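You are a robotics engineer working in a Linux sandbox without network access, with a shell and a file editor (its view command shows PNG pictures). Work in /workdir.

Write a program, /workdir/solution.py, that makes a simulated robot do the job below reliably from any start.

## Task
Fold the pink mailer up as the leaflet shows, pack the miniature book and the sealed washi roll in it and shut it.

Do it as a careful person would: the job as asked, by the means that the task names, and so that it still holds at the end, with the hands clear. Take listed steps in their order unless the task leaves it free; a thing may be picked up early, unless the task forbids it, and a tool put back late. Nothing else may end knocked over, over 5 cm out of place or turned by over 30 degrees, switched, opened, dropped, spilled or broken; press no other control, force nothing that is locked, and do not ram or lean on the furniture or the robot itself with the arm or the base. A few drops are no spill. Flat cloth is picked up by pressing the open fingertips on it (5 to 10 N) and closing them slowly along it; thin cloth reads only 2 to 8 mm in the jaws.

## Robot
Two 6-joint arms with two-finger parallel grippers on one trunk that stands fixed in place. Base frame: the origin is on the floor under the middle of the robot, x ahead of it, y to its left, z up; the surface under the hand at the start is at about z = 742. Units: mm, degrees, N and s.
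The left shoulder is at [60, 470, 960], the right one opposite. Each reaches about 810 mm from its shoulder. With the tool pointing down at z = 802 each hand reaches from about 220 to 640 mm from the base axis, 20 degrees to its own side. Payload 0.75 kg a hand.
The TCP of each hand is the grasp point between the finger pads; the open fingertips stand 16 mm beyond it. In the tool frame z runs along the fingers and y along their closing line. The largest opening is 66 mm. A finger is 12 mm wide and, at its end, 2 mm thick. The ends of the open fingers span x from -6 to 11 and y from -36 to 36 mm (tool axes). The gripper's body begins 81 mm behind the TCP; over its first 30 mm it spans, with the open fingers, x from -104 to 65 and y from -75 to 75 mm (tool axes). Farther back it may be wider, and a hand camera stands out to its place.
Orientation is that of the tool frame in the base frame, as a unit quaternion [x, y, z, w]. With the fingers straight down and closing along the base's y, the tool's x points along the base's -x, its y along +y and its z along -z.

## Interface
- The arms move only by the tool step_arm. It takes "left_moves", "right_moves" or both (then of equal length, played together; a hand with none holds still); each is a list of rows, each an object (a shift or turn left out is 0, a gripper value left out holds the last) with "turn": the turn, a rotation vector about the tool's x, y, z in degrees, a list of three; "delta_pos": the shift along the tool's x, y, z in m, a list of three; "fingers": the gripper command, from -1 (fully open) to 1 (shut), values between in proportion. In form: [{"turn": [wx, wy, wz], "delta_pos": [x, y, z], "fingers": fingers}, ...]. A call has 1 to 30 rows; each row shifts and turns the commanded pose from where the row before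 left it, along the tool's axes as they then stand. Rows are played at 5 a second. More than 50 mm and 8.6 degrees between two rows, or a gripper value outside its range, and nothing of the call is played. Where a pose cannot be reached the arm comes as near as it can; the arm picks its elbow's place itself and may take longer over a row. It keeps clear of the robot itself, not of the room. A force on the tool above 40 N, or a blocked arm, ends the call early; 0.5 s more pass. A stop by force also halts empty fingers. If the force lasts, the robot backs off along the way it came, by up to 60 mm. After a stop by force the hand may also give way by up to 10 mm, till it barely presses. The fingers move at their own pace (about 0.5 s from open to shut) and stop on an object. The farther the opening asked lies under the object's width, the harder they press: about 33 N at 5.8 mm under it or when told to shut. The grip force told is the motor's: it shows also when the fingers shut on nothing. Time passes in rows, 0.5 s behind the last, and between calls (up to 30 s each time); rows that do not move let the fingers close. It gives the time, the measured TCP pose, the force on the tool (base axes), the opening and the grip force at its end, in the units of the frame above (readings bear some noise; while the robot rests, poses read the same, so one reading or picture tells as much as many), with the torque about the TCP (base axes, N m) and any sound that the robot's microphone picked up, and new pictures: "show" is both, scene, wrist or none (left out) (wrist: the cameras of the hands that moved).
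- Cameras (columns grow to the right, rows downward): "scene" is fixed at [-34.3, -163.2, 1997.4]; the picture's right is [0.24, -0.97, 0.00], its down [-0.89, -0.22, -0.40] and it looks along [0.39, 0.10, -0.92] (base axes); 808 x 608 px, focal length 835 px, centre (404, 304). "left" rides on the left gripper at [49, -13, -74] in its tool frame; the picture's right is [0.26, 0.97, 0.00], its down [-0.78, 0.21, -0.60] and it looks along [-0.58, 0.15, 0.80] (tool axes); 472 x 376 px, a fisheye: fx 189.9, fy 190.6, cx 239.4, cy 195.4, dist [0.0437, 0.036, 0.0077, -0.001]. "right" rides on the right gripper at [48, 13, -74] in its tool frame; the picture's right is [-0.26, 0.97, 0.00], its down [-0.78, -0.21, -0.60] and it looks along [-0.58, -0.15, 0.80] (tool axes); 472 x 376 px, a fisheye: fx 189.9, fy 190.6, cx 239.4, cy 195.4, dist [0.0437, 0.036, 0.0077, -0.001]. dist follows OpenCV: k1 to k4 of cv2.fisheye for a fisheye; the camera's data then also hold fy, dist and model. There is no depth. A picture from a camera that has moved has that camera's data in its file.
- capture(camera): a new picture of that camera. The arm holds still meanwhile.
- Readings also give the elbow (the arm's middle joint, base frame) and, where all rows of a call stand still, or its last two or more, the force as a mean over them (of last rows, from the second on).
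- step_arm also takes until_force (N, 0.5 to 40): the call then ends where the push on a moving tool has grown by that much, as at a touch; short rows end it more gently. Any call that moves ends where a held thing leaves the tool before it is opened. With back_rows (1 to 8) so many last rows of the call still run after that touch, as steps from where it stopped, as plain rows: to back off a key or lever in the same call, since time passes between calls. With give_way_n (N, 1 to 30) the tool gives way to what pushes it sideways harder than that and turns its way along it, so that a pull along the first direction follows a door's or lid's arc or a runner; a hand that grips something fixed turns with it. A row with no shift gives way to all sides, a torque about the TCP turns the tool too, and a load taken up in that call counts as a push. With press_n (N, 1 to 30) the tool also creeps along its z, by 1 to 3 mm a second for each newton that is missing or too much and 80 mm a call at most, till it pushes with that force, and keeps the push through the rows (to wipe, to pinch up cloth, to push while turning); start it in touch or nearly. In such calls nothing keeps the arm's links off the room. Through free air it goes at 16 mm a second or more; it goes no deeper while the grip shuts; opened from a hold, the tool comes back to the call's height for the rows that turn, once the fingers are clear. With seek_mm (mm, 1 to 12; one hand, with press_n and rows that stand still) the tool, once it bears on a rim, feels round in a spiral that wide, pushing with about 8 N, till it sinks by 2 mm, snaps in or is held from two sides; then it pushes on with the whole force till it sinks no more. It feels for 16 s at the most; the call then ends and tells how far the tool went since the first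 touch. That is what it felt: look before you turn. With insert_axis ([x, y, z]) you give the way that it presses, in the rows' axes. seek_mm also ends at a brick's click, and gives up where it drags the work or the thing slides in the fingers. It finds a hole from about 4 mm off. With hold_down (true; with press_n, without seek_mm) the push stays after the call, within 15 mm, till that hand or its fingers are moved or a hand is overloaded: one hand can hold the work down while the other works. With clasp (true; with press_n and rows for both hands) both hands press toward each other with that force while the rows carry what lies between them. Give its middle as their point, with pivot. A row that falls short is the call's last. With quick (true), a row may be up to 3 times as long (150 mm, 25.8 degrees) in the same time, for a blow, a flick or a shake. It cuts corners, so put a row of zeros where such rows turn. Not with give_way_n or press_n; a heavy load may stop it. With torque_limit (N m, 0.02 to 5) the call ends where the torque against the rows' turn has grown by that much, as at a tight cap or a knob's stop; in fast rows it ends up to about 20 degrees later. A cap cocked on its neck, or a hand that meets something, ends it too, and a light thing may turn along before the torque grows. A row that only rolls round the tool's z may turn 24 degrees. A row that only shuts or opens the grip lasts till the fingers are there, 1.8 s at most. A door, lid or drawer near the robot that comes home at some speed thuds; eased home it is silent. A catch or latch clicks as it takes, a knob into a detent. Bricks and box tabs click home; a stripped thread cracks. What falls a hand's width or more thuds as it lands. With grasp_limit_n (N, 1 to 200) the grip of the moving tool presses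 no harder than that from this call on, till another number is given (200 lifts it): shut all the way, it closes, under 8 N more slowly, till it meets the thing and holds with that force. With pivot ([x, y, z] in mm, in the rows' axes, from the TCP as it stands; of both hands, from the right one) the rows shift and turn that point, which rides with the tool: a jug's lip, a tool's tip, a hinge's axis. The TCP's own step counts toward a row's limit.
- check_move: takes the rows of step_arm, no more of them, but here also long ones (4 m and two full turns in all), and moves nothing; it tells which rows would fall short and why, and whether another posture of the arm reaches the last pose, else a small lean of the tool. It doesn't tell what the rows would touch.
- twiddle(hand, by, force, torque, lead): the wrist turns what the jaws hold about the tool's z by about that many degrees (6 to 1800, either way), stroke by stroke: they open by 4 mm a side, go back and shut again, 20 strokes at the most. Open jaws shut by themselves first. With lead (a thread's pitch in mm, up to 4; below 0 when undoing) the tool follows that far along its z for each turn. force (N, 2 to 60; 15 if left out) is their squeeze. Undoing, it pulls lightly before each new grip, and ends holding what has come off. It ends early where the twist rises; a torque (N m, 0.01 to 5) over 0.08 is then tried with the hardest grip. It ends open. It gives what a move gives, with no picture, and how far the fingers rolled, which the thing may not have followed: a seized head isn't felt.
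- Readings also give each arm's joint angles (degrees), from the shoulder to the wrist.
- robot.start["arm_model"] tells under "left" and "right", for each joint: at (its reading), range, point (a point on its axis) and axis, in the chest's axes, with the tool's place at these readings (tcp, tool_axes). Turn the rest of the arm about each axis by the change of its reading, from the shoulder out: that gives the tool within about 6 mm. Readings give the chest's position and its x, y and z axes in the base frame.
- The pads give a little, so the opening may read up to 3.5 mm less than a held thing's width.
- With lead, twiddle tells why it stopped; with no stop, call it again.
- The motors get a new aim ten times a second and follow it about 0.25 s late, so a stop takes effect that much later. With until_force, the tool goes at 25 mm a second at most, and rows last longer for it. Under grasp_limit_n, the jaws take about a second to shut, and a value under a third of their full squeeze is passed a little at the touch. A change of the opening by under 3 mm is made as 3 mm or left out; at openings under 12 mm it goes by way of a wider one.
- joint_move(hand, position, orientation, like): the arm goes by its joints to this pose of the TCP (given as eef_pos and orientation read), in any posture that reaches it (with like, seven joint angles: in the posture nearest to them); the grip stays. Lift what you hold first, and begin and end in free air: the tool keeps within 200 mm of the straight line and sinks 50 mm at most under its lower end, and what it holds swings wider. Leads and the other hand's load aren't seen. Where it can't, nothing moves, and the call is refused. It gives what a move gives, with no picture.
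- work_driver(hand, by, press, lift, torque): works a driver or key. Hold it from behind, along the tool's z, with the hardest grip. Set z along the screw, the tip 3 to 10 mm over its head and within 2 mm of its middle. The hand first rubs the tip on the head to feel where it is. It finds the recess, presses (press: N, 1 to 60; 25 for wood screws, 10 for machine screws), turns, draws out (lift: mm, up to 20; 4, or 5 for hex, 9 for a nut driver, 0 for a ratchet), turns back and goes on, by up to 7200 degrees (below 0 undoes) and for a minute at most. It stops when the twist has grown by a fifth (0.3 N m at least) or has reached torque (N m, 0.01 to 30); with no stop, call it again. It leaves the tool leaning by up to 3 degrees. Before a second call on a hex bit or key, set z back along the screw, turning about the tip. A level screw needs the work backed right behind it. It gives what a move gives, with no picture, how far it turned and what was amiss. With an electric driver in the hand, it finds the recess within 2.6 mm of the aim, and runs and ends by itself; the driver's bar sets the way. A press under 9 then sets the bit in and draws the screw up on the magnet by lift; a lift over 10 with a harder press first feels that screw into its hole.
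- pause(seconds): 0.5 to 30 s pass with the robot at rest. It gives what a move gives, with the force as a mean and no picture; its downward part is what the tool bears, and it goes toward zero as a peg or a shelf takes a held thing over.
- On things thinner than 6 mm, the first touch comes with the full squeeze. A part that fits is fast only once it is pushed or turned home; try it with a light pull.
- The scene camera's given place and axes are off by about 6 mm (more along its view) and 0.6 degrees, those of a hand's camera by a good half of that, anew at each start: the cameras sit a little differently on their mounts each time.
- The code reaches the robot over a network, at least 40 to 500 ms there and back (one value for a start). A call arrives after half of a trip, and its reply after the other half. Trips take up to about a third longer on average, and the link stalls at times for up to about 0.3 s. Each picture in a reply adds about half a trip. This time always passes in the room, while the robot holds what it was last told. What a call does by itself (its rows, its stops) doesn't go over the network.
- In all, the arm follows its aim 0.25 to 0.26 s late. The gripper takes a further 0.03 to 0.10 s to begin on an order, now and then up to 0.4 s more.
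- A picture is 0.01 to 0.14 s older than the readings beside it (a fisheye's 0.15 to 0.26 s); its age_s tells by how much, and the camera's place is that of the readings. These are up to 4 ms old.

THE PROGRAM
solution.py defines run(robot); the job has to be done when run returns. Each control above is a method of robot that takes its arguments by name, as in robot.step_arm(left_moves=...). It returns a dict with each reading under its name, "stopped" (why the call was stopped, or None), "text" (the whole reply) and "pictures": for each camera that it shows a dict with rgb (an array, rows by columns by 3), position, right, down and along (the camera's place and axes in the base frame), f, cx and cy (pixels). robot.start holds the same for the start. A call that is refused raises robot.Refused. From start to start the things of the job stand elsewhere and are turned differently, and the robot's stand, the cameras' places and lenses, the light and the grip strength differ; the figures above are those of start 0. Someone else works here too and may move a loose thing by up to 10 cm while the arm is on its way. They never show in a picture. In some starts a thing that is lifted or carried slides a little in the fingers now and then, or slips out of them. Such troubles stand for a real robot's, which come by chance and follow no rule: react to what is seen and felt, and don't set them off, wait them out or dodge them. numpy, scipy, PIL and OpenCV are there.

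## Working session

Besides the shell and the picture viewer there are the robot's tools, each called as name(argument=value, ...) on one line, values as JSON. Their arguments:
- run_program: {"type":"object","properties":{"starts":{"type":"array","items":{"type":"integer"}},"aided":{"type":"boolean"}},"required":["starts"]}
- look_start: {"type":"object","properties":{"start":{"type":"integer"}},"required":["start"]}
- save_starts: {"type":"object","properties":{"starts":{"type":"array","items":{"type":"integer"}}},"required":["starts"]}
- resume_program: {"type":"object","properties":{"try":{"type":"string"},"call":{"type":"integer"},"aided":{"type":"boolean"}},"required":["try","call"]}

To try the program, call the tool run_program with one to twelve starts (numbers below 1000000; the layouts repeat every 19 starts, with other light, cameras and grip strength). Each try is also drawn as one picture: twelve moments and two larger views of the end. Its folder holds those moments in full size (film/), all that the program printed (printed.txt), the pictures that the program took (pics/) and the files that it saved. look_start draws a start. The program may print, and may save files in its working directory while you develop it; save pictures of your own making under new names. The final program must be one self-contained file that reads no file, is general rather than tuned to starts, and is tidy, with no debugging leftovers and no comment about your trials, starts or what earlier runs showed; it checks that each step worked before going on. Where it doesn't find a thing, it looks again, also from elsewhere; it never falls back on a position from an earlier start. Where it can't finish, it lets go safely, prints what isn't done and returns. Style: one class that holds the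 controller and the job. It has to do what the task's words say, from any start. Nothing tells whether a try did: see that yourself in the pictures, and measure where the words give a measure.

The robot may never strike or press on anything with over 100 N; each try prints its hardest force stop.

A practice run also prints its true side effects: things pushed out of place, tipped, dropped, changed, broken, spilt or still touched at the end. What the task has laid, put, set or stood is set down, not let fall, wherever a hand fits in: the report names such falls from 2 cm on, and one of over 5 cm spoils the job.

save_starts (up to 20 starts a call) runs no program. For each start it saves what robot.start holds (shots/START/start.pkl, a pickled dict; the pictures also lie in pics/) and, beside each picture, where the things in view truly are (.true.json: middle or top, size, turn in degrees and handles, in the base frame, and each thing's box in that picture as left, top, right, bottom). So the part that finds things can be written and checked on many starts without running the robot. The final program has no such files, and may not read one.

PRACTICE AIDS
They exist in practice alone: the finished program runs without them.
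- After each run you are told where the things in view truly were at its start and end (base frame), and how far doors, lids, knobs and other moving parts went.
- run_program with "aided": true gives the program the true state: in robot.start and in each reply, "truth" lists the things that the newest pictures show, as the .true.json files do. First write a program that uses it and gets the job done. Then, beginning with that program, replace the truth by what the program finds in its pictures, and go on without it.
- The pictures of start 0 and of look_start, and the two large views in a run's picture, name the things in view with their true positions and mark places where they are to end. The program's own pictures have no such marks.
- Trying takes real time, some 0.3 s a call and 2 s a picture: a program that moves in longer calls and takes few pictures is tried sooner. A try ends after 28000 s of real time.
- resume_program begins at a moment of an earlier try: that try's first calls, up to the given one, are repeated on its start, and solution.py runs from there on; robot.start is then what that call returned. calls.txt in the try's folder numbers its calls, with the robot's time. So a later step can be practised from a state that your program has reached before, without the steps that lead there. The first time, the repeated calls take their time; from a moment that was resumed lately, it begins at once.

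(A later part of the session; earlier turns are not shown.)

```bash
cd /workdir && sed -n 1,420p dev/full.py
```

```text
"""Fold a flat mailer into a box, pack a book and a washi roll in it and shut it.

The cameras fit a model of the creased blank, which also calibrates the arms. All moves are planned in the box's own
frame (u toward the lid, v to the left, z up from the mat) and carry the push that the soft joints need. Card springs
back, so each crease is folded well past the angle at which it is to rest.
"""
import re
from contextlib import suppress

import cv2
import numpy as np
from scipy.spatial.transform import Rotation

HANDS = ('left', 'right')
SIDE = {'left': 1, 'right': -1}
OTHER = {'left': 'right', 'right': 'left'}
U, V, UP = np.eye(3)

JOINTS = [0, 1, 3, 4, 5, 6]                             # the joints that move, among the seven readings
STIFFNESS = np.array([1.25, 4.7, 4.3, 1.1, 2.1, 1.0])   # N m a degree
OPEN = 66.0
TIP = np.array([2.5, 0.0, 16.0])                        # the shut fingertips, in the tool's frame
HAND_PARTS = (((-35, -75, -105), (33, 75, -70)), ((33, -22, -95), (62, 22, -72)), ((-110, -23, -150), (-35, 23, -85)),
              ((-25, -58, -70), (25, 58, -30)))         # rail, camera, camera mount and finger roots
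TRUNK = 186.0                                           # low parts of a hand stay ahead of this x

TABLE = 742.0
CARD = 2.6
FOLDING_PLACE = np.array([367.0, -95.0, 0.0])           # x, y and yaw at which both hands reach all creases
PACKING_PLACE = np.array([378.0, -5.0, 0.0])
ASIDE = np.array([270.0, -430.0])
THINGS = {'book': dict(hand='right', width=52, height=18, rim=4.3), 'roll': dict(hand='left', width=48, height=16, rim=8.5)}


def sin(degrees):
    return np.sin(np.radians(degrees))


def cos(degrees):
    return np.cos(np.radians(degrees))


def unit(vector):
    return np.asarray(vector, float) / np.linalg.norm(vector)


def ramp(value, low, high):
    return np.clip((value - low) / (high - low), 0, 1)


def turn(vector):
    """Rotation matrix of a rotation vector in degrees."""
    return cv2.Rodrigues(np.radians(np.asarray(vector, float)))[0]


def angles_of(matrix):
    """Rotation vector of a rotation matrix, in degrees."""
    return Rotation.from_matrix(matrix).as_rotvec(degrees=True)


def frame(axes=np.eye(3), origin=(0, 0, 0)):
    pose = np.eye(4)
    pose[:3, :3], pose[:3, 3] = axes, origin
    return pose


def inverse(pose):
    return frame(pose[:3, :3].T, -pose[:3, :3].T @ pose[:3, 3])


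def carry(pose, points):
    return np.asarray(points, float) @ pose[:3, :3].T + pose[:3, 3]


def nudge(pose, by):
    """The pose shifted by by[:3] and turned about its own origin by by[3:]."""
    return frame(turn(by[3:6]) @ pose[:3, :3], pose[:3, 3] + by[:3])


def gap(pose, origin):
    """The six numbers that nudge origin onto pose."""
    return np.r_[pose[:3, 3] - origin[:3, 3], angles_of(pose[:3, :3] @ origin[:3, :3].T)]


def spin(point, vector):
    """The motion that turns about a point by a rotation vector in degrees."""
    return frame(origin=point) @ frame(turn(vector)) @ frame(origin=-np.asarray(point, float))


def aim(point, along, camera_side):
    """Tool pose with the fingertips on a point and the fingers pointing along a direction."""
    z = unit(along)
    x = unit(np.asarray(camera_side, float) - z * np.dot(camera_side, z))
    axes = np.array([x, np.cross(z, x), z]).T
    return frame(axes, np.asarray(point, float) - axes @ TIP)


def spot(pose, opening=0.0, push=(0, 0, 0)):
    """A waypoint: the tool's pose, the opening of the jaws and the force with which the tool bears."""
    return pose, float(opening), np.array(push, float)


def pushing(waypoint, push):
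    return spot(*waypoint[:2], push)


def gaping(waypoint, opening):
    return spot(waypoint[0], opening, waypoint[2])


def shifted(waypoint, by):
    return (frame(origin=by) @ waypoint[0], *waypoint[1:])


def drawn_back(waypoint, by):
    return (waypoint[0] @ frame(origin=[0, 0, -by]), *waypoint[1:])


def leaning(point, azimuth, elevation, roll, opening=0.0):
    """Waypoint with the fingertips on a point and the hand lying toward a direction; at roll 0 its camera is on top."""
    back = np.array([cos(elevation) * cos(azimuth), cos(elevation) * sin(azimuth), sin(elevation)])
    top = [-cos(azimuth) * back[2], -sin(azimuth) * back[2], cos(elevation)]
    return spot(aim(point, -back, turn(back * roll) @ top), opening)


def finger(point, back, face, opening, camera_side):
    """Waypoint with one fingertip on a point, its pad toward `face`, and the hand lying toward `back`."""
    across = np.cross(face, back)
    pose = aim(point, -np.asarray(back, float), across * np.sign(np.dot(across, camera_side)))
    pose[:3, 3] += pose[:3, 1] * np.sign(pose[:3, 1] @ face) * opening / 2
    return spot(pose, opening)


def sample(image, pixels):
    flat = pixels.reshape(-1, 1, 2).astype(np.float32)
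    parts = [cv2.remap(image, flat[i:i + 30000], None, cv2.INTER_LINEAR) for i in range(0, len(flat), 30000)]
    return np.concatenate(parts).reshape(pixels.shape[:-1])


def lens(picture, points):
    """Pixels of points given in the camera's own axes."""
    focal = np.array([picture['f'], picture.get('fy', picture['f'])])
    centre = np.array([picture['cx'], picture['cy']]) - 0.5
    if picture.get('model') != 'fisheye':
        return points[..., :2] / np.maximum(points[..., 2:], 1) * focal + centre
    radius = np.hypot(points[..., 0], points[..., 1]) + 1e-9
    angle = np.arctan2(radius, points[..., 2])
    bent = angle * np.polyval(np.r_[np.array(picture['dist'])[::-1], 1], np.minimum(angle ** 2, 2.5))
    return points[..., :2] * (bent / radius)[..., None] * focal + centre


def along_edges(polygon, step=5.0, trim=2.0):
    """Points along an outline and the outward normals there."""
    polygon = np.array(polygon, float)
    following = np.roll(polygon, -1, 0)
    sense = np.sign((polygon[:, 0] * following[:, 1] - polygon[:, 1] * following[:, 0]).sum())
    points, normals = [], []
    for a, b in zip(polygon, following):
        length = np.linalg.norm(b - a)
        if length > 2 * trim + 1:
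            count = max(1, int((length - 2 * trim) / step))
            for t in trim + (np.arange(count) + 0.5) * (length - 2 * trim) / count:
                points.append(np.r_[a + (b - a) * t / length, CARD / 2])
                normals.append(np.cross(np.r_[(b - a) / length, 0], UP) * sense)
    return np.array(points), np.array(normals)


def blank_panels():
    """The flat blank. For each panel: its parent, a point of its crease, the way to its free edge and its outline."""
    def mirrored(half):
        return half + [(u, -v) for u, v in half[::-1]]

    panels = {
        'base': (None, None, None, mirrored([(-54, 88), (54, 88)])),
        'front': ('base', (-54, 0), (-1, 0),
                  mirrored([(-102.5, 1), (-104, 5.5), (-107.5, 8.8), (-112.5, 10), (-112.5, 85), (-54, 85)])),
        'back': ('base', (54, 0), (1, 0), mirrored([(54, 85), (113, 85)])),
        'lid': ('back', (113, 0), (1, 0), mirrored([(113, 77), (217.6, 77)])),
        'tuck': ('lid', (217.6, 0), (1, 0), mirrored([(217.6, 73), (251, 73), (261, 70.5), (269, 63), (271.5, 53)]))}
    ear = [(56, 85), (56, 132), (59, 135), (96, 135), (110, 110), (111, 85)]
    for hand, side in SIDE.items():
        for name, parent, outline in (
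                ('front ear', 'front', [(-u, v) for u, v in ear]),
                ('back ear', 'back', ear),
                ('wing', 'lid', [(114, 77), (117, 88), (124, 100), (134, 111), (161, 127), (195, 127), (212, 77)]),
                ('outer', 'base', [(-53, 88), (-53, 147.2), (53, 147.2), (53, 88)]),
                ('top', f'{hand} outer', [(-50, 147.2), (-50, 154.1), (50, 154.1), (50, 147.2)]),
                ('inner', f'{hand} top', [(-50, 154.1), (-47, 211), (47, 211), (50, 154.1)])):
            panels[f'{hand} {name}'] = (parent, (0, side * outline[0][1]), (0, side), [(u, side * v) for u, v in outline])
    return panels


PANELS = blank_panels()
RIMS = {name: along_edges(panel[3], 12, 0)[0] for name, panel in PANELS.items()}
# The estimated state: the box's x, y and yaw; the scene camera's error (6); for each hand its joints' errors (6) and
# its camera's error (6); the angle of each crease.
SLOT = {'scene': 3, 'left': 9, 'right': 21, **{name: 32 + k for k, name in enumerate(PANELS) if k}}


class Job:
    def __init__(self, robot):
        self.robot = robot
        self.now = robot.start
        self.chain = {}
        chest = np.round(robot.start['chest position'])
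        for hand in HANDS:
            model = robot.start['arm_model'][hand]
            axes = Rotation.from_matrix(np.array(model['tool_axes']).T).as_matrix()
            self.chain[hand] = dict(
                zero=np.array(model['at'])[JOINTS], limits=np.array(model['range'])[JOINTS],
                points=np.array(model['point'])[JOINTS] + chest, tool=frame(axes, np.array(model['tcp']) + chest),
                axes=np.array([unit(a) for a in np.array(model['axis'])[JOINTS]]))
        arm_doubt = [0.6, 0.4, 0.6, 2, 2, 2] + [2.5] * 3 + [0.35] * 3
        self.state = np.zeros(49)
        self.spread = np.diag(np.r_[40, 40, 5, [6] * 3, [0.6] * 3, arm_doubt * 2, [0.2] * 16] ** 2)
        self.command, self.goal, self.plan, self.drift, self.holding, self.taken = {}, {}, {}, {}, {}, {}
        self.lag = {h: np.r_[np.zeros(6), 0.9, 0.3, 0.2, 0.65, 0.37, 0.2, 0.15, 0.2] for h in HANDS}
        self.lag_spread = {h: np.diag(np.r_[[0.1] * 6, 0.5, 0.3, 0.07, 0.15, 0.1, 0.07, 0.07, 0.07] ** 2) for h in HANDS}
        self.clicks = 0
        self.locked = set()
        self.opening = {h: OPEN for h in HANDS}
        self.push = {h: np.zeros(3) for h in HANDS}
        self.strain = {h: np.zeros(6) for h in HANDS}

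    # ------------------------------------------------------------------ kinematics

    def forward(self, hand, joints):
        """Tool pose, its Jacobian (mm and degrees per degree) and the joints' places."""
        chain = self.chain[hand]
        pose, axes, points = np.eye(4), [], []
        for axis, point, angle in zip(chain['axes'], chain['points'], joints - chain['zero']):
            axes.append(pose[:3, :3] @ axis)
            points.append(carry(pose, point))
            rotation = turn(axis * angle)
            pose = pose @ frame(rotation, point - rotation @ point)
        pose = pose @ chain['tool']
        axes, points = np.array(axes), np.array(points)
        return pose, np.vstack([np.radians(np.cross(axes, pose[:3, 3] - points)).T, axes.T]), points

    def solve(self, hand, target, joints):
        """Joint angles near the given ones that bring the tool to the target, and what is missing."""
        weight = np.array([1, 1, 1, 3, 3, 3.0])
        limits = self.chain[hand]['limits']
        for _ in range(50):
            pose, jacobian, _ = self.forward(hand, joints)
            miss = gap(target, pose) * weight
            if np.abs(miss).max() < 0.02:
                break
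            jacobian = jacobian * weight[:, None]
            step = np.linalg.solve(jacobian.T @ jacobian + 0.01 * np.eye(6), jacobian.T @ miss)
            joints = np.clip(joints + step / max(1, np.abs(step).max() / 20), limits[:, 0], limits[:, 1])
        return joints, np.abs(miss).max()

    def posture(self, hand, target):
        """The joint angles for a pose with the wrist bent its usual way, or None."""
        wrist = carry(target, [0, 0, -200])
        swivel = np.degrees(np.arctan2(470 - SIDE[hand] * wrist[1], wrist[0] - 60))
        for twist in (0, 90, -90):
            for roll in (0, 120, -120):
                joints, miss = self.solve(hand, target, np.array([swivel, 25, 100, twist, 60, roll], float))
                if miss < 0.5 and joints[4] > 0:
                    return joints
        return None

    def offsets(self, hand, state=None):
        return (self.state if state is None else state)[SLOT[hand]:SLOT[hand] + 6]

    def read_joints(self, hand, reply=None):
        return np.array((reply or self.now)[hand + '_joint angles'])[JOINTS]

    def read_pose(self, hand, reply=None):
        reply = reply or self.now
        return frame(Rotation.from_quat(reply[hand + '_orientation']).as_matrix(), reply[hand + '_eef_pos'])

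    def true_pose(self, hand, state=None, reply=None):
        joints = self.read_joints(hand, reply)
        fix = self.forward(hand, joints + self.offsets(hand, state))[0] @ inverse(self.forward(hand, joints)[0])
        return fix @ self.read_pose(hand, reply)

    def box(self, state=None):
        state = self.state if state is None else state
        return frame(turn([0, 0, state[2]]), [state[0], state[1], TABLE])

    def tip(self, hand, at=TIP):
        """Where the fingertips truly are, in the box's frame."""
        return carry(inverse(self.box()) @ self.true_pose(hand), at)

    def here(self, hand):
        """The waypoint that the hand was last sent to, without its push."""
        return spot(inverse(self.box()) @ self.goal[hand], self.opening[hand])

    def panels(self, state=None):
        """The motion that takes each panel from the flat blank to where it is, in the box's frame."""
        state = self.state if state is None else state
        poses = {'base': np.eye(4)}
        for name, (parent, crease, out, _) in list(PANELS.items())[1:]:
            poses[name] = poses[parent] @ spin([*crease, CARD / 2], np.array([out[1], -out[0], 0]) * state[SLOT[name]])
        return poses

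    def panel(self, name, angle, **others):
        """The motion of one panel if its crease, and any others named, stood at these angles."""
        state = self.state.copy()
        for crease, value in {name: angle, **others}.items():
            state[SLOT[crease]] = value
        return self.panels(state)[name]

    def room(self, waypoint):
        """How far the bulky parts of a hand at a waypoint stay from the card and from the robot's trunk."""
        grid = np.stack(np.meshgrid(*[np.linspace(0, 1, 5)] * 3), -1).reshape(-1, 3)
        points = carry(waypoint[0], np.vstack([low + grid * np.subtract(high, low) for low, high in HAND_PARTS]))
        world = carry(self.box(), points)
        least = world[world[:, 2] < 860, 0].min(initial=999) - TRUNK
        for name, pose in self.panels().items():
            outline = np.array(PANELS[name][3])
            local = carry(inverse(pose), points)
            beyond = local - np.clip(local, [*outline.min(0), 0], [*outline.max(0), CARD])
            least = min(least, np.linalg.norm(beyond, axis=1).min())
        return least

    # ------------------------------------------------------------------ motion

    def lag_terms(self, hand, joints, drift):
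        """The tool's pose and Jacobian, and how the joints' offsets, sag and friction make them trail their command."""
        pose, jacobian, points = self.forward(hand, joints)
        load = [np.linalg.norm((points[4] + points[2] - 2 * points[1])[:2]) / 720, np.linalg.norm((points[4] - points[2])[:2]) / 320]
        return pose, jacobian, np.hstack([np.eye(6), np.eye(6)[:, 1:3] * load, -np.diag(drift)])

    def learn_lag(self, hand):
        """Refine the lag from where a hand has come to rest in free air."""
        _, jacobian, terms = self.lag_terms(hand, self.plan[hand], self.drift[hand])
        sees = jacobian @ terms
        miss = gap(self.read_pose(hand), self.command[hand]) - sees @ self.lag[hand]
        spread = self.lag_spread[hand] + np.diag(np.r_[[0.03] * 6, np.zeros(8)] ** 2)
        noise = jacobian @ jacobian.T * 0.15 ** 2 + np.diag([0.3] * 3 + [0.1] * 3) ** 2
        gain = spread @ sees.T @ np.linalg.inv(sees @ spread @ sees.T + noise)
        self.lag[hand] = self.lag[hand] + gain @ miss
        self.lag_spread[hand] = spread - gain @ sees @ spread

    def anchor(self, hand, target):
        """Go by the joints to a pose in free air; this also fixes the commanded pose."""
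        before = self.read_joints(hand)
        self.now = self.robot.joint_move(hand=hand, position=target[:3, 3].tolist(), like=[30, 10, 0, 95, 0, 75, 30],
                                         orientation=Rotation.from_matrix(target[:3, :3]).as_quat().tolist())
        self.command[hand] = target
        self.plan[hand] = self.read_joints(hand)
        self.drift[hand] = np.clip((self.plan[hand] - before) / 2, -1, 1)
        self.goal[hand] = self.true_pose(hand)

    def row(self, hand, goal, opening, push):
        """One row of step_arm: the goal, plus what the soft joints lose to the push, to sag and to friction."""
        joints, miss = self.solve(hand, goal, self.plan[hand] + self.offsets(hand))
        if miss > 2:
            raise RuntimeError(f'the {hand} hand cannot reach {goal[:3, 3].round()}')
        joints = joints - self.offsets(hand)
        jacobian = self.forward(hand, joints)[1]
        strain = np.degrees(jacobian[:3]).T @ push / 1000 / STIFFNESS
        self.drift[hand] = np.clip(self.drift[hand] + (joints + strain - self.plan[hand] - self.strain[hand]) / 0.1, -1, 1)
        self.plan[hand], self.goal[hand], self.strain[hand] = joints, goal, strain
        self.push[hand], self.opening[hand] = push, opening
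        pose, jacobian, terms = self.lag_terms(hand, joints, self.drift[hand])
        command = nudge(pose, jacobian @ (strain - terms @ self.lag[hand]))
        step = inverse(self.command[hand]) @ command
        self.command[hand] = command
        self.audit()  #D
        return {'delta_pos': (step[:3, 3] / 1000).tolist(), 'turn': angles_of(step[:3, :3]).tolist(), 'fingers': self.fingers(hand)}

    def fingers(self, hand):
        return float(np.clip(1 - 2 * self.opening[hand] / OPEN, -1, 1))

    def rows(self, ways, speed):
        """The rows that lead the hands through their waypoints together, and how many are done at each waypoint."""
        box = self.box()
        rows, ends = {h: [] for h in ways}, [0]
        for leg in range(max(map(len, ways.values()))):
            legs, count = {}, 1
            for hand, way in ways.items():
                pose, opening, push = way[min(leg, len(way) - 1)]
                tip = self.goal[hand] @ frame(origin=TIP)
                span = gap(box @ pose @ frame(origin=TIP), tip)
                harder = box[:3, :3] @ push - self.push[hand]
                legs[hand] = tip, span, self.opening[hand], opening - self.opening[hand], self.push[hand], harder
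                count = max(count, np.linalg.norm(span[:3]) / speed, np.linalg.norm(span[3:]) / min(6.0, 1.5 + speed / 4),
                            np.linalg.norm(harder) / 5)
            count = int(np.ceil(count - 1e-6))
            for share in np.arange(1, count + 1) / count:
                for hand, (tip, span, opening, wider, push, harder) in legs.items():
                    goal = nudge(tip, span * share) @ frame(origin=-TIP)
                    rows[hand].append(self.row(hand, goal, opening + wider * share, push + harder * share))
            ends.append(ends[-1] + count)
        return rows, ends[1:]

    def move(self, speed=25.0, rest=0, free=False, show='none', squeeze=None, again=3, **ways):
        """Lead the hands through their waypoints at `speed` mm a row; `free` tells that they end in free air.

        Card that springs out of the jaws ends a call like a dropped thing; the move is then taken up `again`.
        """
        ways = {h: way if isinstance(way, list) else [way] for h, way in ways.items()}
        books = (self.command, self.goal, self.plan, self.drift, self.opening, self.push, self.strain)
        before = [dict(book) for book in books]
        try:
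            rows, ends = self.rows(ways, speed)
        except RuntimeError:
            for book, entries in zip(books, before):
                book.update(entries)
            raise
        for hand in ways:
            rows[hand] += [{'fingers': self.fingers(hand)}] * rest
        for first in range(0, ends[-1] + rest, 30):
            options = {'grasp_limit_n': squeeze} if squeeze else {}
            self.now = self.robot.step_arm(show=show if first + 30 >= ends[-1] + rest else 'none', **options,
                                           **{h + '_moves': r[first:first + 30] for h, r in rows.items()})
            self.clicks += self.now.get('heard', '').count('click')
            trouble = self.now['stopped'] or ' '.join(str(v) for k, v in self.now.items() if 'out of reach' in k)
            if trouble:
                print('   STOPPED', trouble[:90])  #D
                self.recover(ways)
                if not again or 'left the tool' not in trouble:
                    raise RuntimeError(trouble)
                leg = np.searchsorted(ends, first + int(re.search(r'row (\d+)|$', trouble).group(1) or 30))
                remaining = {h: way[min(leg, len(way) - 1):] for h, way in ways.items()}
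```

```bash
cd /workdir && sed -n 420,760p dev/full.py
```

```text
                remaining = {h: way[min(leg, len(way) - 1):] for h, way in ways.items()}
                return self.move(speed, rest, free, show, squeeze, again - 1, **remaining)
        if free:
            for hand in ways:
                self.learn_lag(hand)

    def recover(self, moved):
        """After a stop both arms' commands are where they stand; a hand that was holding the box bears on it again."""
        holders = {h: pushing(self.here(h), self.box()[:3, :3].T @ self.push[h]) for h in HANDS if h not in moved and self.push[h].any()}
        for hand in HANDS:
            self.goal[hand], self.plan[hand], self.drift[hand] = self.true_pose(hand), self.read_joints(hand), np.zeros(6)
            _, jacobian, terms = self.lag_terms(hand, self.plan[hand], self.drift[hand])
            self.command[hand] = nudge(self.read_pose(hand), -jacobian @ terms @ self.lag[hand])
            self.lag_spread[hand][:6, :6] += np.eye(6) * 0.1 ** 2
            self.push[hand], self.strain[hand] = np.zeros(3), np.zeros(6)
            if hand in moved:
                self.opening[hand] = min(self.now[hand + '_opening'], OPEN)
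        if holders:
            self.move(speed=3, **holders)

    def travel(self, hand, waypoint, **options):
        """Take the fingertips straight to a waypoint, with the hand turning as its joints allow."""
        box = self.box()
        end = self.posture(hand, box @ waypoint[0])
        if end is None:
            raise RuntimeError(f'the {hand} hand has no posture for {(box @ waypoint[0])[:3, 3].round()}')
        start, first, last = self.plan[hand] + self.offsets(hand), carry(self.goal[hand], TIP), carry(box @ waypoint[0], TIP)
        steps = int(np.ceil(np.abs(end - start).max() / 22 + 0.1))
        way = []
        for share in np.arange(1, steps + 1) / steps:
            axes = self.forward(hand, start + (end - start) * share)[0][:3, :3]
            way.append(spot(inverse(box) @ frame(axes, first + (last - first) * share - axes @ TIP), waypoint[1]))
        self.move(**{'speed': 40, hand: way, **options})

    def shut(self, hand, squeeze, rows):
        """Shut the jaws with the arm still; gives the opening at which they stop."""
        self.opening[hand] = 0.0
        self.now = self.robot.step_arm(grasp_limit_n=squeeze, **{hand + '_moves': [{'fingers': 1.0}] * rows})
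        if self.now['stopped']:
            trouble = self.now['stopped']
            self.recover([hand])
            raise RuntimeError(trouble)
        return self.now[hand + '_opening']

    def feel(self, hand, waypoint, push):
        """Go to a waypoint just within something, with a push; gives the waypoint at which the hand was stopped."""
        self.move(speed=4, rest=2, **{hand: pushing(waypoint, push)})
        way = unit(push)
        return shifted(waypoint, way * ((self.tip(hand) - carry(waypoint[0], TIP)) @ way))

    def land(self, hand, waypoint):
        """Come down onto the surface at a waypoint; gives the waypoint at the height where it was felt."""
        self.move(**{hand: shifted(waypoint, UP * 22)})
        self.move(speed=5, free=True, rest=1, **{hand: shifted(waypoint, UP * 7)})
        return self.feel(hand, shifted(waypoint, -UP * 2), -UP * 4)

    def hold_down(self, hand, waypoint, force):
        """Come down on the card at a waypoint and bear on it with about that force."""
        self.travel(hand, shifted(waypoint, UP * 75))
        self.move(speed=3, rest=1, **{hand: pushing(self.land(hand, waypoint), -UP * force)})
        self.doubt(4, 2)
        self.look()

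    def rise(self, hand, height):
        """Stop bearing and lift the hand."""
        self.move(speed=6, **{hand: [self.here(hand), shifted(self.here(hand), UP * 6)]})
        self.move(**{hand: shifted(self.here(hand), UP * height)})

    def back_off(self, hand):
        """Let go, draw the fingers back the way they point and wait beside the box."""
        self.holding.pop(hand, None)
        slack = gaping(self.here(hand), min(self.now[hand + '_opening'] + 10, OPEN))
        for waypoint, speed in ((slack, 4), (drawn_back(slack, 40), 10), (shifted(drawn_back(slack, 40), UP * 50), 15)):
            with suppress(RuntimeError):
                self.move(speed=speed, rest=2, **{hand: waypoint})
        self.stand_by(hand)

    def sweep(self, hand, name, path, force, limit, most=30, grip=0.0, also=0):
        """Lead a hand through (angle, waypoint) pairs round a crease, adding the push that the crease turns out to take."""
        for angle, waypoint in path:
            axes = self.panel(name, angle)[:3, :3]
            normal = axes[:, 2]
            push = normal - grip * axes[:, :2] @ PANELS[name][2]
            self.move(speed=6, rest=1, **{hand: pushing(waypoint, push * force + also)})
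            self.state[SLOT[name]] = angle
            behind = (carry(waypoint[0], TIP) - self.tip(hand)) @ normal
            self.note(f'{angle:.0f} f{force:.1f} b{behind:.1f}', hand, 2)  #D
            jacobian = self.box()[:3, :3].T @ self.forward(hand, self.plan[hand])[1][:3]
            give = normal @ (jacobian / STIFFNESS) @ np.degrees(jacobian).T @ push / 1000
            if force + behind / give > most:
                break
            force = np.clip(force + behind / max(give, 0.8), 0, limit)
        return force

    def unwind(self, hand, name, path, force):
        """Follow a panel as it springs back, with ever less push."""
        pushes = np.linspace(force, 0, len(path))
        self.move(speed=6, rest=1, **{hand: [pushing(way, self.panel(name, a)[:3, 2] * push) for (a, way), push in zip(path, pushes)]})
        self.state[SLOT[name]] = path[-1][0]

    # ------------------------------------------------------------------ vision

    def view(self, name, reply=None):
        """A picture, with maps of the colours that matter and the readings that go with it."""
        reply = reply or self.robot.capture(camera=name)
        picture = dict(reply['pictures'][name])
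        rgb = picture['rgb'].astype(np.float32)
        contrast = rgb[..., 0] - rgb[..., 1]
        blush = cv2.GaussianBlur(contrast, (0, 0), 1.2)
        r, g, b = cv2.split(np.log(cv2.GaussianBlur(rgb, (0, 0), 0.6) + 20))
        red, yellow = r - g, g - b
        pink, mat = (blush > 12) & (red > 0.1) & (red - yellow > 0.12), (blush < -10) & (red < -0.15)
        axes = Rotation.from_matrix(np.array([picture[k] for k in ('right', 'down', 'along')]).T).as_matrix()
        picture.update(
            name=name, reply=self.now, given=frame(axes, picture['position']), contrast=contrast,
            pink=pink.astype(np.float32), mat=mat.astype(np.float32), card=np.float32(2) * pink - (pink | mat | (g > 4.85)),
            book=ramp(red, 0.42, 0.75) * ramp(yellow, 0.3, 0.1), roll=ramp(red, 0.2, 0.38) * ramp(yellow, 0.25, 0.45),
            white=ramp(abs(red), 0.3, 0.15) * ramp(abs(yellow), 0.3, 0.15) * ramp(g, 4.5, 4.9))
        self.keep(picture, reply)  #D
        return picture

    def project(self, view, points, state=None):
        """Pixels of points of the base frame, with the camera where the state says it truly is."""
        state = self.state if state is None else state
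        name, slot = view['name'], SLOT[view['name']]
        if name == 'scene':
            camera = nudge(view['given'], state[slot:slot + 6])
        else:
            mount = nudge(inverse(self.read_pose(name, view['reply'])) @ view['given'], state[slot + 6:slot + 12])
            camera = self.true_pose(name, state, view['reply']) @ mount
        return lens(view, carry(inverse(camera), points))

    def outline(self, view, state):
        """The pixels round each panel."""
        box, poses = self.box(state), self.panels(state)
        pixels = self.project(view, np.vstack([carry(box @ poses[name], rim) for name, rim in RIMS.items()]), state)
        return np.split(pixels.clip(-2000, 2000), np.cumsum([len(rim) for rim in RIMS.values()])[:-1])

    def overlap(self, view, state):
        """How many pink pixels the card's silhouette takes in, less those that are plainly not card."""
        cover = np.zeros(view['card'].shape, np.uint8)
        for pixels in self.outline(view, state):
            cv2.fillPoly(cover, [np.round(pixels * 16).astype(np.int32)], 1, shift=4)
        return float(view['card'][cover > 0].sum())

    def locate(self, scene):
        """Seek the box all over the table; if it is far from where it was thought to be, take its new place."""
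        cell = 4.0
        xs, ys = np.arange(-50, 900, cell), np.arange(-650, 650, cell)
        chart = sample(scene['card'], self.project(scene, np.stack(np.broadcast_arrays(xs[:, None], ys[None], TABLE), -1)))
        eye, poses = scene['given'][:3, 3] - [*self.state[:2], TABLE], self.panels()
        best = (-np.inf,)
        for yaw in range(-60, 61, 2):
            shape = np.zeros((161, 161), np.uint8)
            for name, rim in RIMS.items():
                points = carry(poses[name], rim) @ turn([0, 0, yaw]).T
                shadow = (eye + (points - eye) * eye[2] / (eye[2] - points[:, 2:]))[:, 1::-1]
                cv2.fillPoly(shape, [np.round((shadow / cell + 80) * 16).astype(np.int32)], 1, shift=4)
            score = cv2.matchTemplate(chart, shape.astype(np.float32), cv2.TM_CCORR)
            i, j = np.unravel_index(score.argmax(), score.shape)
            best = max(best, (score[i, j], xs[i + 80], ys[j + 80], yaw))
        found = np.r_[best[1:], self.state[3:]]
        if self.overlap(scene, found) > 1.15 * max(self.overlap(scene, self.state), 0):
            self.state = found
            self.doubt(8, 3)

    def measure(self, name, views):
        """Set a crease to the angle at which the silhouette fits the views best; where they can't tell, it stays."""
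        k = SLOT[name]
        trials = self.state[k] + np.arange(-100, 41, 4)
        trials = trials[trials > -25]
        scores = np.array([sum(self.overlap(view, np.r_[self.state[:k], angle, self.state[k + 1:]]) for view in views) for angle in trials])
        self.scanned(name, trials, scores)  #D
        self.doubt(**{name: (trials[np.argmax(scores - 6 * abs(trials - self.state[k]))], 4)})

    def fit(self, view, windows=(16, 8, 4, 2)):
        """Refine the state from the card's edges against the mat, sought in ever narrower windows of pixels."""
        edges = [along_edges(panel[3]) for panel in PANELS.values()]
        owner = np.concatenate([[k] * len(e[0]) for k, e in enumerate(edges)])
        middle, outward = (np.vstack(part) for part in zip(*edges))

        def place(points, which, state):
            poses = np.array(list(self.panels(state).values()))[which]
            folded = np.einsum('nij,nj->ni', poses[:, :3, :3], points) + poses[:, :3, 3]
            return self.project(view, carry(self.box(state), folded), state)

        prior, state, known = self.state, self.state.copy(), np.linalg.inv(self.spread)
        for window in windows:
            pixels = place(middle, owner, state)
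            tangent = place(middle + np.cross(UP, outward) * 0.5, owner, state) - pixels
            normal = tangent[:, ::-1] * [1, -1] / (np.linalg.norm(tangent, axis=1, keepdims=True) + 1e-9)
            normal *= np.sign(((place(middle + outward * 0.5, owner, state) - pixels) * normal).sum(1))[:, None]
            points = middle + UP * CARD / 2 * np.sign(((place(middle + UP, owner, state) - pixels) * normal).sum(1))[:, None]
            cover = np.zeros(view['pink'].shape, np.float32)
            for k in range(len(edges)):
                cv2.fillPoly(cover, [np.round(pixels[owner == k] * 16).astype(np.int32)], 1, shift=4)
            pixels = place(points, owner, state)
            clear = sample(cover, pixels[:, None] + normal[:, None] * np.array([[2], [4], [6]])).max(1) < 0.5
            steps = np.arange(-window - 3, window + 3.1, 0.5)
            line = pixels[:, None] + normal[:, None] * steps[:, None]
            contrast, pink, mat = (sample(view[k], line) for k in ('contrast', 'pink', 'mat'))
            steps = steps[6:-6]
            strength = (contrast[:, 4:-8] - contrast[:, 8:-4]) * (pink[:, :-12] > 0.5) * (mat[:, 12:] > 0.5)
            strength *= 1 - 0.3 * np.abs(steps) / window
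            index = np.clip(strength.argmax(1), 1, len(steps) - 2)
            a, b, c = (strength[np.arange(len(index)), index + k] for k in (-1, 0, 1))
            shift = steps[index] + 0.5 * np.clip((a - c) / (2 * (a - 2 * b + c) - 1e-9), -0.5, 0.5)
            seen = (b > 15) & clear
            if seen.sum() < 10:
                return 0, 0.0
            found = (pixels + normal * shift[:, None])[seen]
            error, *nearby = (((place(points[seen], owner[seen], state + d) - found) * normal[seen]).sum(1)
                              for d in (0, *np.eye(len(state)) * 0.01))
            slope = (np.array(nearby) - error).T / 0.01
            step = np.zeros(len(state))
            for _ in range(3):
                weight = 1 / (1 + ((error + slope @ step) / (window / 4)) ** 2) / 1.5 ** 2
                info = known + slope.T @ (slope * weight[:, None])
                step = -np.linalg.solve(info, slope.T @ (weight * error) + known @ (state - prior))
            state = state + step
        self.state, self.spread = state, np.linalg.inv(info)
        return int(seen.sum()), round(float(np.median(np.abs(error + slope @ step))), 2)

    def doubt(self, shift=0.0, yaw=0.0, **creases):
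        """Allow for a slip of the box, and set creases to (angle, how far off it may be)."""
        self.spread[:3, :3] += np.diag([shift, shift, yaw]) ** 2
        for name, (angle, spread) in creases.items():
            k = SLOT[name]
            self.spread[k], self.spread[:, k] = 0, 0
            self.state[k], self.spread[k, k] = angle, spread ** 2

    def look(self, *creases):
        """Bring the box's place, and the named creases, up to date from the scene camera and those of the free hands."""
        views = [self.view(name) for name in ('scene', *(hand for hand in HANDS if not self.push[hand].any()))]
        self.locate(views[0])
        spread = self.spread + np.diag(np.r_[np.zeros(SLOT['front']), self.state[SLOT['front']:] > 5])
        for _ in range(2 if creases else 1):
            self.spread = spread.copy()
            for name in creases:
                self.measure(name, views)
            fits = [self.fit(view, (8, 4, 2) if view is views[0] else (16, 8, 4, 2)) for view in views]
        self.looked(fits, creases)  #D

    def match(self, name, view, centre, reach, cell, floor=0.0):
        """The best match of a thing's top (a coloured rim round a white label) near a place: score, x, y and yaw."""
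        thing = THINGS[name]
        half = int(45 / cell)
        grid, near = np.arange(-reach - half * cell, reach + half * cell + 0.1, cell), np.arange(-half, half + 1) * cell
        points = np.broadcast_arrays(centre[0] + grid[:, None], centre[1] + grid, TABLE + floor + thing['height'])
        pixels = self.project(view, np.stack(points, -1))
        charts = sample(view[name], pixels), sample(view['white'], pixels)
        best = (0.0, *centre[:2], 0.0)
        for yaw in np.arange(-90, 90, 1.5 * cell) if name == 'book' else [0]:
            a, b = abs(near[:, None] * cos(yaw) + near * sin(yaw)), abs(near * cos(yaw) - near[:, None] * sin(yaw))
            depth = np.minimum(26 - a, 35 - b) if name == 'book' else 24 - np.hypot(a, b)
            score = 1.0
            for chart, (start, end) in zip(charts, ((0, thing['rim']), (thing['rim'], thing['rim'] + 6))):
                band = ramp(depth - start, -cell / 2, cell / 2) * ramp(depth - end, cell / 2, -cell / 2)
                score = score * np.sqrt(cv2.matchTemplate(chart, (band / band.sum()).astype(np.float32), cv2.TM_CCORR).clip(0))
            i, j = np.unravel_index(score.argmax(), score.shape)
            best = max(best, (float(score[i, j]), centre[0] + grid[i + half], centre[1] + grid[j + half], yaw))
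        return best

    def find(self, name):
        """Seek a thing on its hand's half of the table, from one place after another; gives its x, y and yaw."""
        hand = THINGS[name]['hand']
        side = SIDE[hand]
        for x, y in ((340, 330), (430, 270), (270, 420), (340, 200)):
            post = spot(inverse(self.box()) @ aim([x, side * y, TABLE + 210], -UP, -U), OPEN)
            self.travel(hand, post, rest=2)
            score, *place = max(self.match(name, self.view(camera), (430, side * 250), 280, 2.0) for camera in (hand, 'scene'))
            self.found('find', name, score, place)  #D
            if score > 0.45:
                return np.array(place)
        raise RuntimeError(f'the {name} is not to be seen')

    def calibrate(self):
        """Find the blank, then look at it from several sides to learn the errors of the arms and cameras."""
        for hand in HANDS:
            self.anchor(hand, aim([330, 420 * SIDE[hand], 960], -UP, -U))
        scene = self.view('scene')
        self.locate(scene)
        fits = [self.fit(scene, (6, 3, 2))]
        stations = (((60, 150, 170), (0.1, -0.3), (0, -1)), ((130, 130, 100), (0, 0), (0.3, -1)),
                    ((60, 130, 90), (0.1, -0.7), (0.1, -1)), ((-30, 120, 90), (0.6, -0.2), (-1, 0.3)),
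                    ((20, 140, 100), (-0.2, -0.1), (-1, -0.7)), ((90, 120, 130), (0.3, -0.4), (-1, -0.2)))
        middle = np.array([np.clip(self.state[0], 300, 350), np.clip(self.state[1], -40, 40), TABLE])
        for k, (place, lean, camera_side) in enumerate(stations):
            ways = {}
            for hand in HANDS:
                mirror = np.array([1, SIDE[hand], 1])
                pose = aim(middle + mirror * place, mirror * [*lean, -1], mirror * [*camera_side, 0])
                ways[hand] = spot(inverse(self.box()) @ pose, OPEN)
            self.move(rest=2, free=True, show='wrist', **ways)
            for hand in HANDS:
                fits.append(self.fit(self.view(hand, self.now), (24, 12, 6, 3, 2) if k < 2 else (8, 4, 2)))
        self.looked(fits[::3])  #D

    # ------------------------------------------------------------------ carrying the book and the roll

    def over(self, middle, yaw, opening=0.0, tilt=0.0, lean=13):
        """Waypoint at which the jaws hold a thing by its middle; the camera is toward `yaw`, and the hand leans away from it."""
        camera = np.array([cos(yaw), sin(yaw), 0])
        along = turn(camera * tilt) @ (camera * sin(lean) - UP * cos(lean))
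        return spot(aim(middle + along * 3, along, camera), opening)

    def grip_on(self, name, place):
        """The grip on a thing at (x, y, yaw) that leaves the hand the most room and needs the least turning."""
        thing = THINGS[name]
        hand = thing['hand']
        middle = carry(inverse(self.box()), [*place[:2], TABLE + thing['height'] / 2])
        limits = self.chain[hand]['limits']
        choices = []
        for lean in (13, 23):
            for yaw in place[2] - self.state[2] + np.arange(90, 450, 180 if name == 'book' else 30):
                grip = self.over(middle, yaw, OPEN, lean=lean)
                joints = self.posture(hand, self.box() @ shifted(grip, UP * 80)[0])
                if joints is not None:
                    slack = np.minimum(joints - limits[:, 0], limits[:, 1] - joints).min()
                    choices.append((min(self.room(grip), slack * 2, 30) - abs(joints[5] - self.plan[hand][5]) / 15 - lean, yaw, lean))
        if not choices:
            raise RuntimeError(f'the {name} lies out of reach')
        _, yaw, lean = max(choices)
        return self.over(middle, yaw, OPEN, lean=lean)

    def pick(self, name):
        """Find a thing, keep it in sight on the way down to it and take it."""
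        thing = THINGS[name]
        hand = thing['hand']
        place = self.find(name)
        grip = self.grip_on(name, place)
        self.travel(hand, shifted(grip, UP * 130 + V * SIDE[hand] * 60))
        heights = [70, 26]
        for _ in range(8):
            self.travel(hand, shifted(grip, UP * heights[0]), speed=15, rest=2, free=True)
            score, *seen = self.match(name, self.view(hand), place, 130, 1.0)
            self.found('near', name, score, seen)  #D
            if score < 0.4:
                raise RuntimeError(f'the {name} is no longer where it was')
            heights = heights[1:] if np.hypot(*(seen - place)[:2]) < 15 else [70, 26]
            place = np.array(seen)
```

```bash
cd /workdir && sed -n 760,1060p dev/full.py
```

```text
            place = np.array(seen)
            grip = self.grip_on(name, place)
            if not heights:
                break
        self.move(speed=5, rest=1, **{hand: [shifted(grip, UP * 20), shifted(grip, UP * 4)]})
        if self.tip(hand)[2] > thing['height'] - 2:
            raise RuntimeError(f'the fingers came down on the {name}')
        self.move(speed=4, rest=1, **{hand: grip})
        self.taken[name] = self.box() @ grip[0]
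        self.shut(hand, 14, 6)
        self.note('taken', hand)  #D
        self.bear(name, [shifted(grip, UP * 22)], 8)

    def grasps(self, name):
        thing = THINGS[name]
        return name in self.taken and abs(self.now[thing['hand'] + '_opening'] - thing['width'] + 1) < 4

    def bear(self, name, way, speed):
        """Carry a thing through waypoints and make sure that it is still held."""
        hand = THINGS[name]['hand']
        self.opening[hand] = 0.0
        for waypoint in way:
            self.travel(hand, gaping(waypoint, 0), speed=speed, again=0)
            if not self.grasps(name):
                raise RuntimeError(f'the {name} is not in the jaws')

    def set_down(self, name, waypoint):
        thing = THINGS[name]
        hand = thing['hand']
        self.move(speed=8, rest=1, again=0, **{hand: shifted(waypoint, UP * 8)})
        self.move(speed=3, rest=1, again=0, **{hand: pushing(waypoint, -UP * 2)})
        self.note('down', hand)  #D
        del self.taken[name]
        self.move(speed=3, rest=3, **{hand: gaping(waypoint, thing['width'] + 6)})
        self.move(speed=8, **{hand: shifted(self.here(hand), UP * 24)})
        self.move(rest=2, **{hand: shifted(self.here(hand), UP * 60)})

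    def put_back(self, name):
        """Return a thing that is in the jaws to where it was taken."""
        hand = THINGS[name]['hand']
        grip = spot(inverse(self.box()) @ self.taken[name])
        self.bear(name, [shifted(self.here(hand), UP * max(0, 85 - self.tip(hand)[2])), shifted(grip, UP * 80)], 15)
        self.set_down(name, grip)

    def put_book_aside(self):
        self.stand_by('left')
        self.pick('book')
        aside = self.over(carry(inverse(self.box()), [*ASIDE, TABLE + 9]), 180 - self.state[2])
        self.bear('book', [shifted(aside, UP * 22)], 20)
        self.set_down('book', aside)
        self.stand_by('right')
        self.doubt(2, 1)
        self.look()

    def inside(self, name):
        """Whether a thing is seen to lie within the box."""
        views = [self.view(camera) for camera in (THINGS[name]['hand'], 'scene')]
        score, *place = max(self.match(name, view, self.state, 70, 1.0, CARD) for view in views)
        self.found('inside', name, score, place)  #D
        u, v, _ = carry(inverse(self.box()), [*place[:2], TABLE])
        return score > 0.38 and abs(u) < 40 and abs(v) < 65

    def pack(self, name):
        """Lay a thing in the far half of the box; the hand leans toward the middle to clear the side wall."""
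        thing = THINGS[name]
        hand = thing['hand']
        side = SIDE[hand]
        if self.inside(name):
            return
        self.stand_by(OTHER[hand])
        self.pick(name)
        lifted = shifted(self.here(hand), UP * (85 - self.tip(hand)[2]))
        beside = np.array([-8, side * 290, 90])
        inside = self.over(np.array([4, -side * 30, CARD + thing['height'] / 2 + 6]), 0, tilt=-side * 15)
        self.bear(name, [lifted, shifted(lifted, beside - carry(lifted[0], TIP)), self.over(beside, 0)], 20)
        self.doubt(3, 1)
        self.look()
        self.bear(name, [shifted(inside, UP * 72 - U * 12)], 20)
        self.move(speed=8, rest=1, free=True, again=0, **{hand: shifted(inside, UP * 45)})
        self.set_down(name, inside)
        seen = self.inside(name)
        self.travel(hand, self.over(beside, 0, OPEN))
        if not seen:
            raise RuntimeError(f'the {name} is not to be seen in the box')

    # ------------------------------------------------------------------ the flat blank

    def stand_by(self, hand):
        """Wait above the hand's own end of the blank, with the camera on it."""
        side = SIDE[hand]
        y = side * max(side * self.state[1], side * FOLDING_PLACE[1]) + side * 230
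        pose = leaning([345, y, TABLE + 130], 100 * side, 70, -80 * side)[0]
        self.travel(hand, spot(inverse(self.box()) @ pose, OPEN), rest=2, free=True)

    def lies_at(self, place, shift, yaw):
        off = self.state[:3] - place
        return np.hypot(*off[:2]) < shift and abs(off[2]) < yaw

    def drag(self, place, force):
        """Move the box to (x, y, yaw) with the hands that bear on it, correcting by what the scene camera shows."""
        pushes = {hand: self.push[hand] * UP for hand in HANDS if self.push[hand].any()}
        for _ in range(3):
            if self.lies_at(place, *((5, 2) if len(pushes) > 1 else (8, 4))):
                break
            way = unit([*(place - self.state[:3])[:2], 0])
            grips = {hand: pushing(self.here(hand), (way / 6 - UP) * force) for hand in pushes}
            self.move(speed=3, **grips)
            self.state[:3] = place
            self.move(speed=9, rest=1, **grips)
            self.move(speed=3, rest=1, **{hand: pushing(grips[hand], push) for hand, push in pushes.items()})
            self.doubt(8, 4)
            self.look()

    def slide_blank(self, shift=8, yaw=2.5):
        """Drag the blank to the folding place, with a fingertip on each side wall, unless it lies that near."""
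        place = FOLDING_PLACE
        for _ in range(3):
            if self.lies_at(place, shift, yaw):
                return
            for hand, side in SIDE.items():
                self.hold_down(hand, leaning([20, 115 * side, CARD + 1.5], 90 * side, 70, 180), 9)
            self.drag(place, 9)
            for hand in HANDS:
                self.rise(hand, 80)
                self.stand_by(hand)
            self.doubt(3, 2)
            self.look()
        if not self.lies_at(place, 15, 5):
            raise RuntimeError('the blank does not follow the fingers')

    def lever(self, hand, name, lean, end):
        """Hold the card down behind a side panel's crease with one finger, take its edge with the other and tilt the hand."""
        out = V * SIDE[hand]
        axis = np.cross(out, UP)
        low, high = np.sort(np.array(PANELS[name][3]) * SIDE[hand], axis=0)[[0, -1]]
        chord = min(high[1] - low[1] + 8, OPEN)
        root = np.array([(low[0] + high[0]) * 0.48 * SIDE[hand], 0, CARD]) + out * (high[1] - chord - 2)

        def straddle(tilt, width, shift=(0, 0, 0)):
            pose = frame(origin=out * width / 2) @ aim([0, 0, 0], -UP * cos(lean) - axis * sin(lean), axis)
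            return spot(frame(turn(axis * tilt), root + shift + UP * (0.5 + 3.5 * abs(sin(lean)) + 1.5 * sin(tilt))) @ pose, width)

        entry, press = out * 7, -UP * 18
        self.travel(hand, straddle(-4, chord, entry + UP * 80))
        self.move(**{hand: straddle(-4, chord, entry + UP * 25)})
        self.move(speed=5, free=True, rest=1, **{hand: straddle(-4, chord, entry + UP * 8)})
        self.move(speed=2, rest=1, **{hand: [straddle(-4, chord, entry + UP), straddle(-4, chord, entry + UP), straddle(-4, chord, UP)]})
        self.move(speed=2, rest=1, **{hand: [straddle(-1.7, chord), pushing(straddle(-1.7, chord), press)]})
        self.note('pressed', hand, 2)  #D
        held = self.shut(hand, 7, 8)
        self.note('shut', hand, 2)  #D
        self.move(speed=8, rest=1, **{hand: [spot(straddle(t, held - t / 30)[0], 0, press) for t in np.linspace(-1.7, end, 8)[1:]]})
        self.note('tilted', hand)  #D
        self.opening[hand] = min(held + 2, OPEN)
        self.move(speed=2, rest=3, **{hand: pushing(straddle(end, OPEN), press)})
        self.move(rest=1, **{hand: [straddle(end, OPEN, UP * 3), straddle(end - 10, OPEN, UP * 28), straddle(0, OPEN, UP * 80 + out * 20)]})
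        self.doubt(6, 3, **{name: (0.6 * (end - 13), 6)})

    # ------------------------------------------------------------------ front and back walls

    def on_wall(self, wall, angle, radius, v, z=0.0):
        return carry(self.panel(wall, angle), [PANELS[wall][2][0] * (54 + radius), v, z])

    def lift_wall(self, hand, wall):
        """Slide a finger under the wall's raised right ear up to the wall's end, and lead that round the crease."""
        def scoop(angle, v, z=0.0):
            roll = min(angle, 86) if wall == 'back' else angle * 0.3
            slope, lean = np.interp(roll, [8, 28, 55, 75], [35, 29, 14, 5]), np.interp(roll, [8, 45], [0, 20 * (wall == 'back')])
            axes = self.panel(wall, roll)[:3, :3]
            back = axes @ [sin(lean) * cos(slope), -cos(lean) * cos(slope), sin(slope)]
            return finger(self.on_wall(wall, angle, 44, -v, z), back, axes[:, 2], OPEN, -axes[:, 0])

        start = scoop(0, 148, 1.5)
        self.travel(hand, shifted(start, UP * 70))
        z = 2 + self.land(hand, start)[0][2, 3] - start[0][2, 3]
        self.move(speed=5, **{hand: [scoop(0, 148, z + 1.5), scoop(0, 105, z + 1), scoop(0, 95, z)]})
        corner = scoop(0, 84, z)
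        v = 84 - (self.feel(hand, corner, V * 4)[0][1, 3] - corner[0][1, 3])
        self.note(f'corner {z:.1f} {v:.1f}', hand, 2)  #D
        force = self.sweep(hand, wall, [(a, scoop(a, v, z)) for a in np.linspace(0, 100, 9)[1:]], 2, limit=8, also=V * 3)
        self.unwind(hand, wall, [(a, scoop(a, v, z)) for a in (84, 67, 51)], force * 0.5)
        clear = scoop(45, v, -3)
        self.move(speed=10, **{hand: [clear, shifted(drawn_back(clear, 40), -V * 50)]})
        self.doubt(5, 3, **{wall: (46, 6)})

    def crease_back_wall(self, hand):
        """Push the back wall far over with the shut fingertips, first by the lid, so that it comes to rest upright."""
        def prod(angle, z=-1.5, radius=None):
            point = self.on_wall('back', angle, radius or np.interp(angle, [50, 105, 145], [92, 92, 56]), -65, z)
            azimuth, elevation = np.interp(angle, [45, 60, 90, 135], [-77, -66, -54, -48]), np.interp(angle, [50, 90, 135, 170], [10, 20, 40, 55])
            return angle, leaning(point, azimuth, elevation, 185)

        rest = self.state[SLOT['back']]
        start = prod(rest, -20, max(75 / sin(rest), 92))[1]
        self.travel(hand, shifted(start, -V * 100))
        self.move(speed=15, rest=1, free=True, **{hand: start})
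        force = self.sweep(hand, 'back', [prod(a) for a in (60, 75, 90, 102, 114, 126) if a > rest], 0.5, limit=16, grip=0.3)
        self.sweep(hand, 'back', [prod(a) for a in (138, 148, 158, 166, 166)], force + 1, limit=13)
        self.unwind(hand, 'back', [prod(a, radius=54) for a in (145, 130, 115, 100, 90)], 5)
        clear = prod(82, -6, 54)[1]
        self.move(speed=10, **{hand: [clear, shifted(clear, -V * 110)]})
        self.doubt(4, 2, back=(88, 5), lid=(0, 2), **{f'{h} back ear': (-10, 12) for h in HANDS})

    def crease_front_wall(self, hand):
        """Push the front wall far over by its upper edge, so that it comes to rest upright."""
        def prod(angle, off=0.0):
            point = self.on_wall('front', angle, 58.5, 22) + self.panel('front', max(angle, 70))[:3, 0] * 7 - U * off
            return angle, finger(point, [-sin(np.interp(angle, [50, 110], [0, 20])), -sin(18), 1], U, 26, -V)

        rest = self.state[SLOT['front']]
        start = prod(rest, 10)[1]
        self.travel(hand, shifted(start, UP * 70 - V * 190))
        self.move(**{hand: shifted(start, UP * 50)})
        self.move(speed=10, rest=1, free=True, **{hand: start})
        path = [prod(a) for a in (60, 75, 90, 102, 114, 126, 138, 144, 148, 152, 156) if a > rest]
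        self.sweep(hand, 'front', path, 0.5, limit=10, most=22)
        self.unwind(hand, 'front', [prod(a) for a in (142, 130, 115, 100, 90)], 5)
        self.move(speed=10, **{hand: [prod(80, 6)[1], shifted(prod(80, 6)[1], UP * 50)]})
        self.move(**{hand: shifted(self.here(hand), -V * 190)})
        self.doubt(4, 2, front=(88, 5), **{f'{h} front ear': (-5, 12) for h in HANDS})

    def fold_ear(self, hand, wall):
        """Lead one fingertip round an ear's crease, then pinch the ear against its wall so that it stays turned in."""
        name, side, out = f'{hand} {wall} ear', SIDE[hand], PANELS[wall][2][0]

        def jaws(inner, outer, v, z):
            slope = np.interp(z, [20, 34, 40], [40, 32, 25])
            back = np.array([0, side * cos(slope), sin(slope)])
            face = turn(back * side * (4 if wall == 'back' else 10)) @ U * out
            return finger([out * inner, side * v, z], back, face, max(outer - inner, 0), -UP)

        def prod(angle):
            point = carry(self.panel(name, angle), [out * (54 + np.interp(angle, [45, 70, 95], [20, 33, 39])), side * 126, CARD / 2 - 2])
            return angle, jaws(out * point[0], 64, side * point[1], point[2])

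        start, inward = jaws(90, 64, 122, 20), -V * side
        self.travel(hand, shifted(start, UP * 40 - inward * 90))
        self.move(speed=10, rest=1, free=True, **{hand: start})
        self.sweep(hand, name, [prod(a) for a in (0, 20, 38, 55, 72, 90, 106)], 0.5, limit=3)
        self.move(speed=4, rest=1, **{hand: pushing(jaws(30, 55, 71, 40), inward * 2)})
        self.note('half', hand, 2)  #D
        self.move(speed=2, rest=3, squeeze=20, **{hand: pushing(jaws(51, 51, 71, 40), inward * 2)})
        self.note('pinched', hand)  #D
        self.move(speed=4, rest=1, **{hand: jaws(25, 56, 73, 40)})
        self.move(speed=6, **{hand: jaws(25, 58, 98, 48)})
        self.move(**{hand: shifted(self.here(hand), UP * 40 - inward * 70)})
        self.doubt(2, 1, **{name: (88, 8)})

    # ------------------------------------------------------------------ holding the box by a wall

    def hold_front(self, hand, place):
        if hand not in self.holding:
            self.hold(hand, leaning([-55, SIDE[hand] * 36, 38], 90 * SIDE[hand], 55, 0, 34), V * SIDE[hand])
        self.drag(place, 3)

    def hold_side(self, hand):
        self.hold(hand, leaning([-18, SIDE[hand] * 84.5, 44], 180, 48, 180, 40), unit(V * SIDE[hand] - U))

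    def hold(self, hand, grip, away):
        """Take a wall from above and bear down on it; `away` is the side from which the hand comes and to which it leaves."""
        self.travel(hand, shifted(grip, UP * 70 + away * 60))
        self.move(speed=12, rest=1, free=True, **{hand: [shifted(grip, UP * 32 + away * 8), grip]})
        self.move(speed=3, rest=3, squeeze=30, **{hand: gaping(grip, 0)})
        self.note('held', hand)  #D
        if not 0.8 < self.now[hand + '_opening'] < 12:
            raise RuntimeError('the wall is not in the jaws')
        self.holding[hand] = away
        self.move(speed=3, rest=1, **{hand: spot(grip[0], 0, -UP * 16)})
        self.doubt(3, 2, front=(89.5, 1))
        self.look()

    def let_go(self, hand):
        away = self.holding.pop(hand)
        self.move(speed=3, rest=2, **{hand: [self.here(hand), gaping(self.here(hand), 34)]})
        self.move(speed=15, **{hand: shifted(self.here(hand), UP * 32 + away * 8)})
        self.move(**{hand: shifted(self.here(hand), UP * 38 + away * 70)})
        self.doubt(2, 1)
        self.look()

    # ------------------------------------------------------------------ side walls

    def on_inner(self, hand, angles, u, reach, off):
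        """A point by the inner panel of a side wall whose outer, top and inner creases stand at these angles."""
        pose = self.panel(f'{hand} inner', angles[2], **{f'{hand} outer': angles[0], f'{hand} top': angles[1]})
        return carry(pose, [u, SIDE[hand] * (154.1 + reach), CARD / 2 - off])

    def raise_wall(self, hand):
        """Stand a side wall up by the raised edge of its inner panel, and bend that over the ears."""
        side = SIDE[hand]
        inward = -V * side

        def outside(point, opening, push=(0, 0, 0), past=0.0):
            away = side * point[1]
            elevation, lean = np.interp(away, [40, 130], [85, 72]), np.interp(away, [70, 185], [0.1, -0.1])
            back = unit(UP * sin(elevation) - inward * cos(elevation) - U * lean)
            yaw = turn(-UP * np.interp(away, [50, 170], [0, 30 * (hand == 'right')]))
            return pushing(finger(point - back * past, back, yaw @ inward, opening, yaw @ U), push)

        def inner(angles, reach, off):
            return self.on_inner(hand, angles, -6, reach, off)
```

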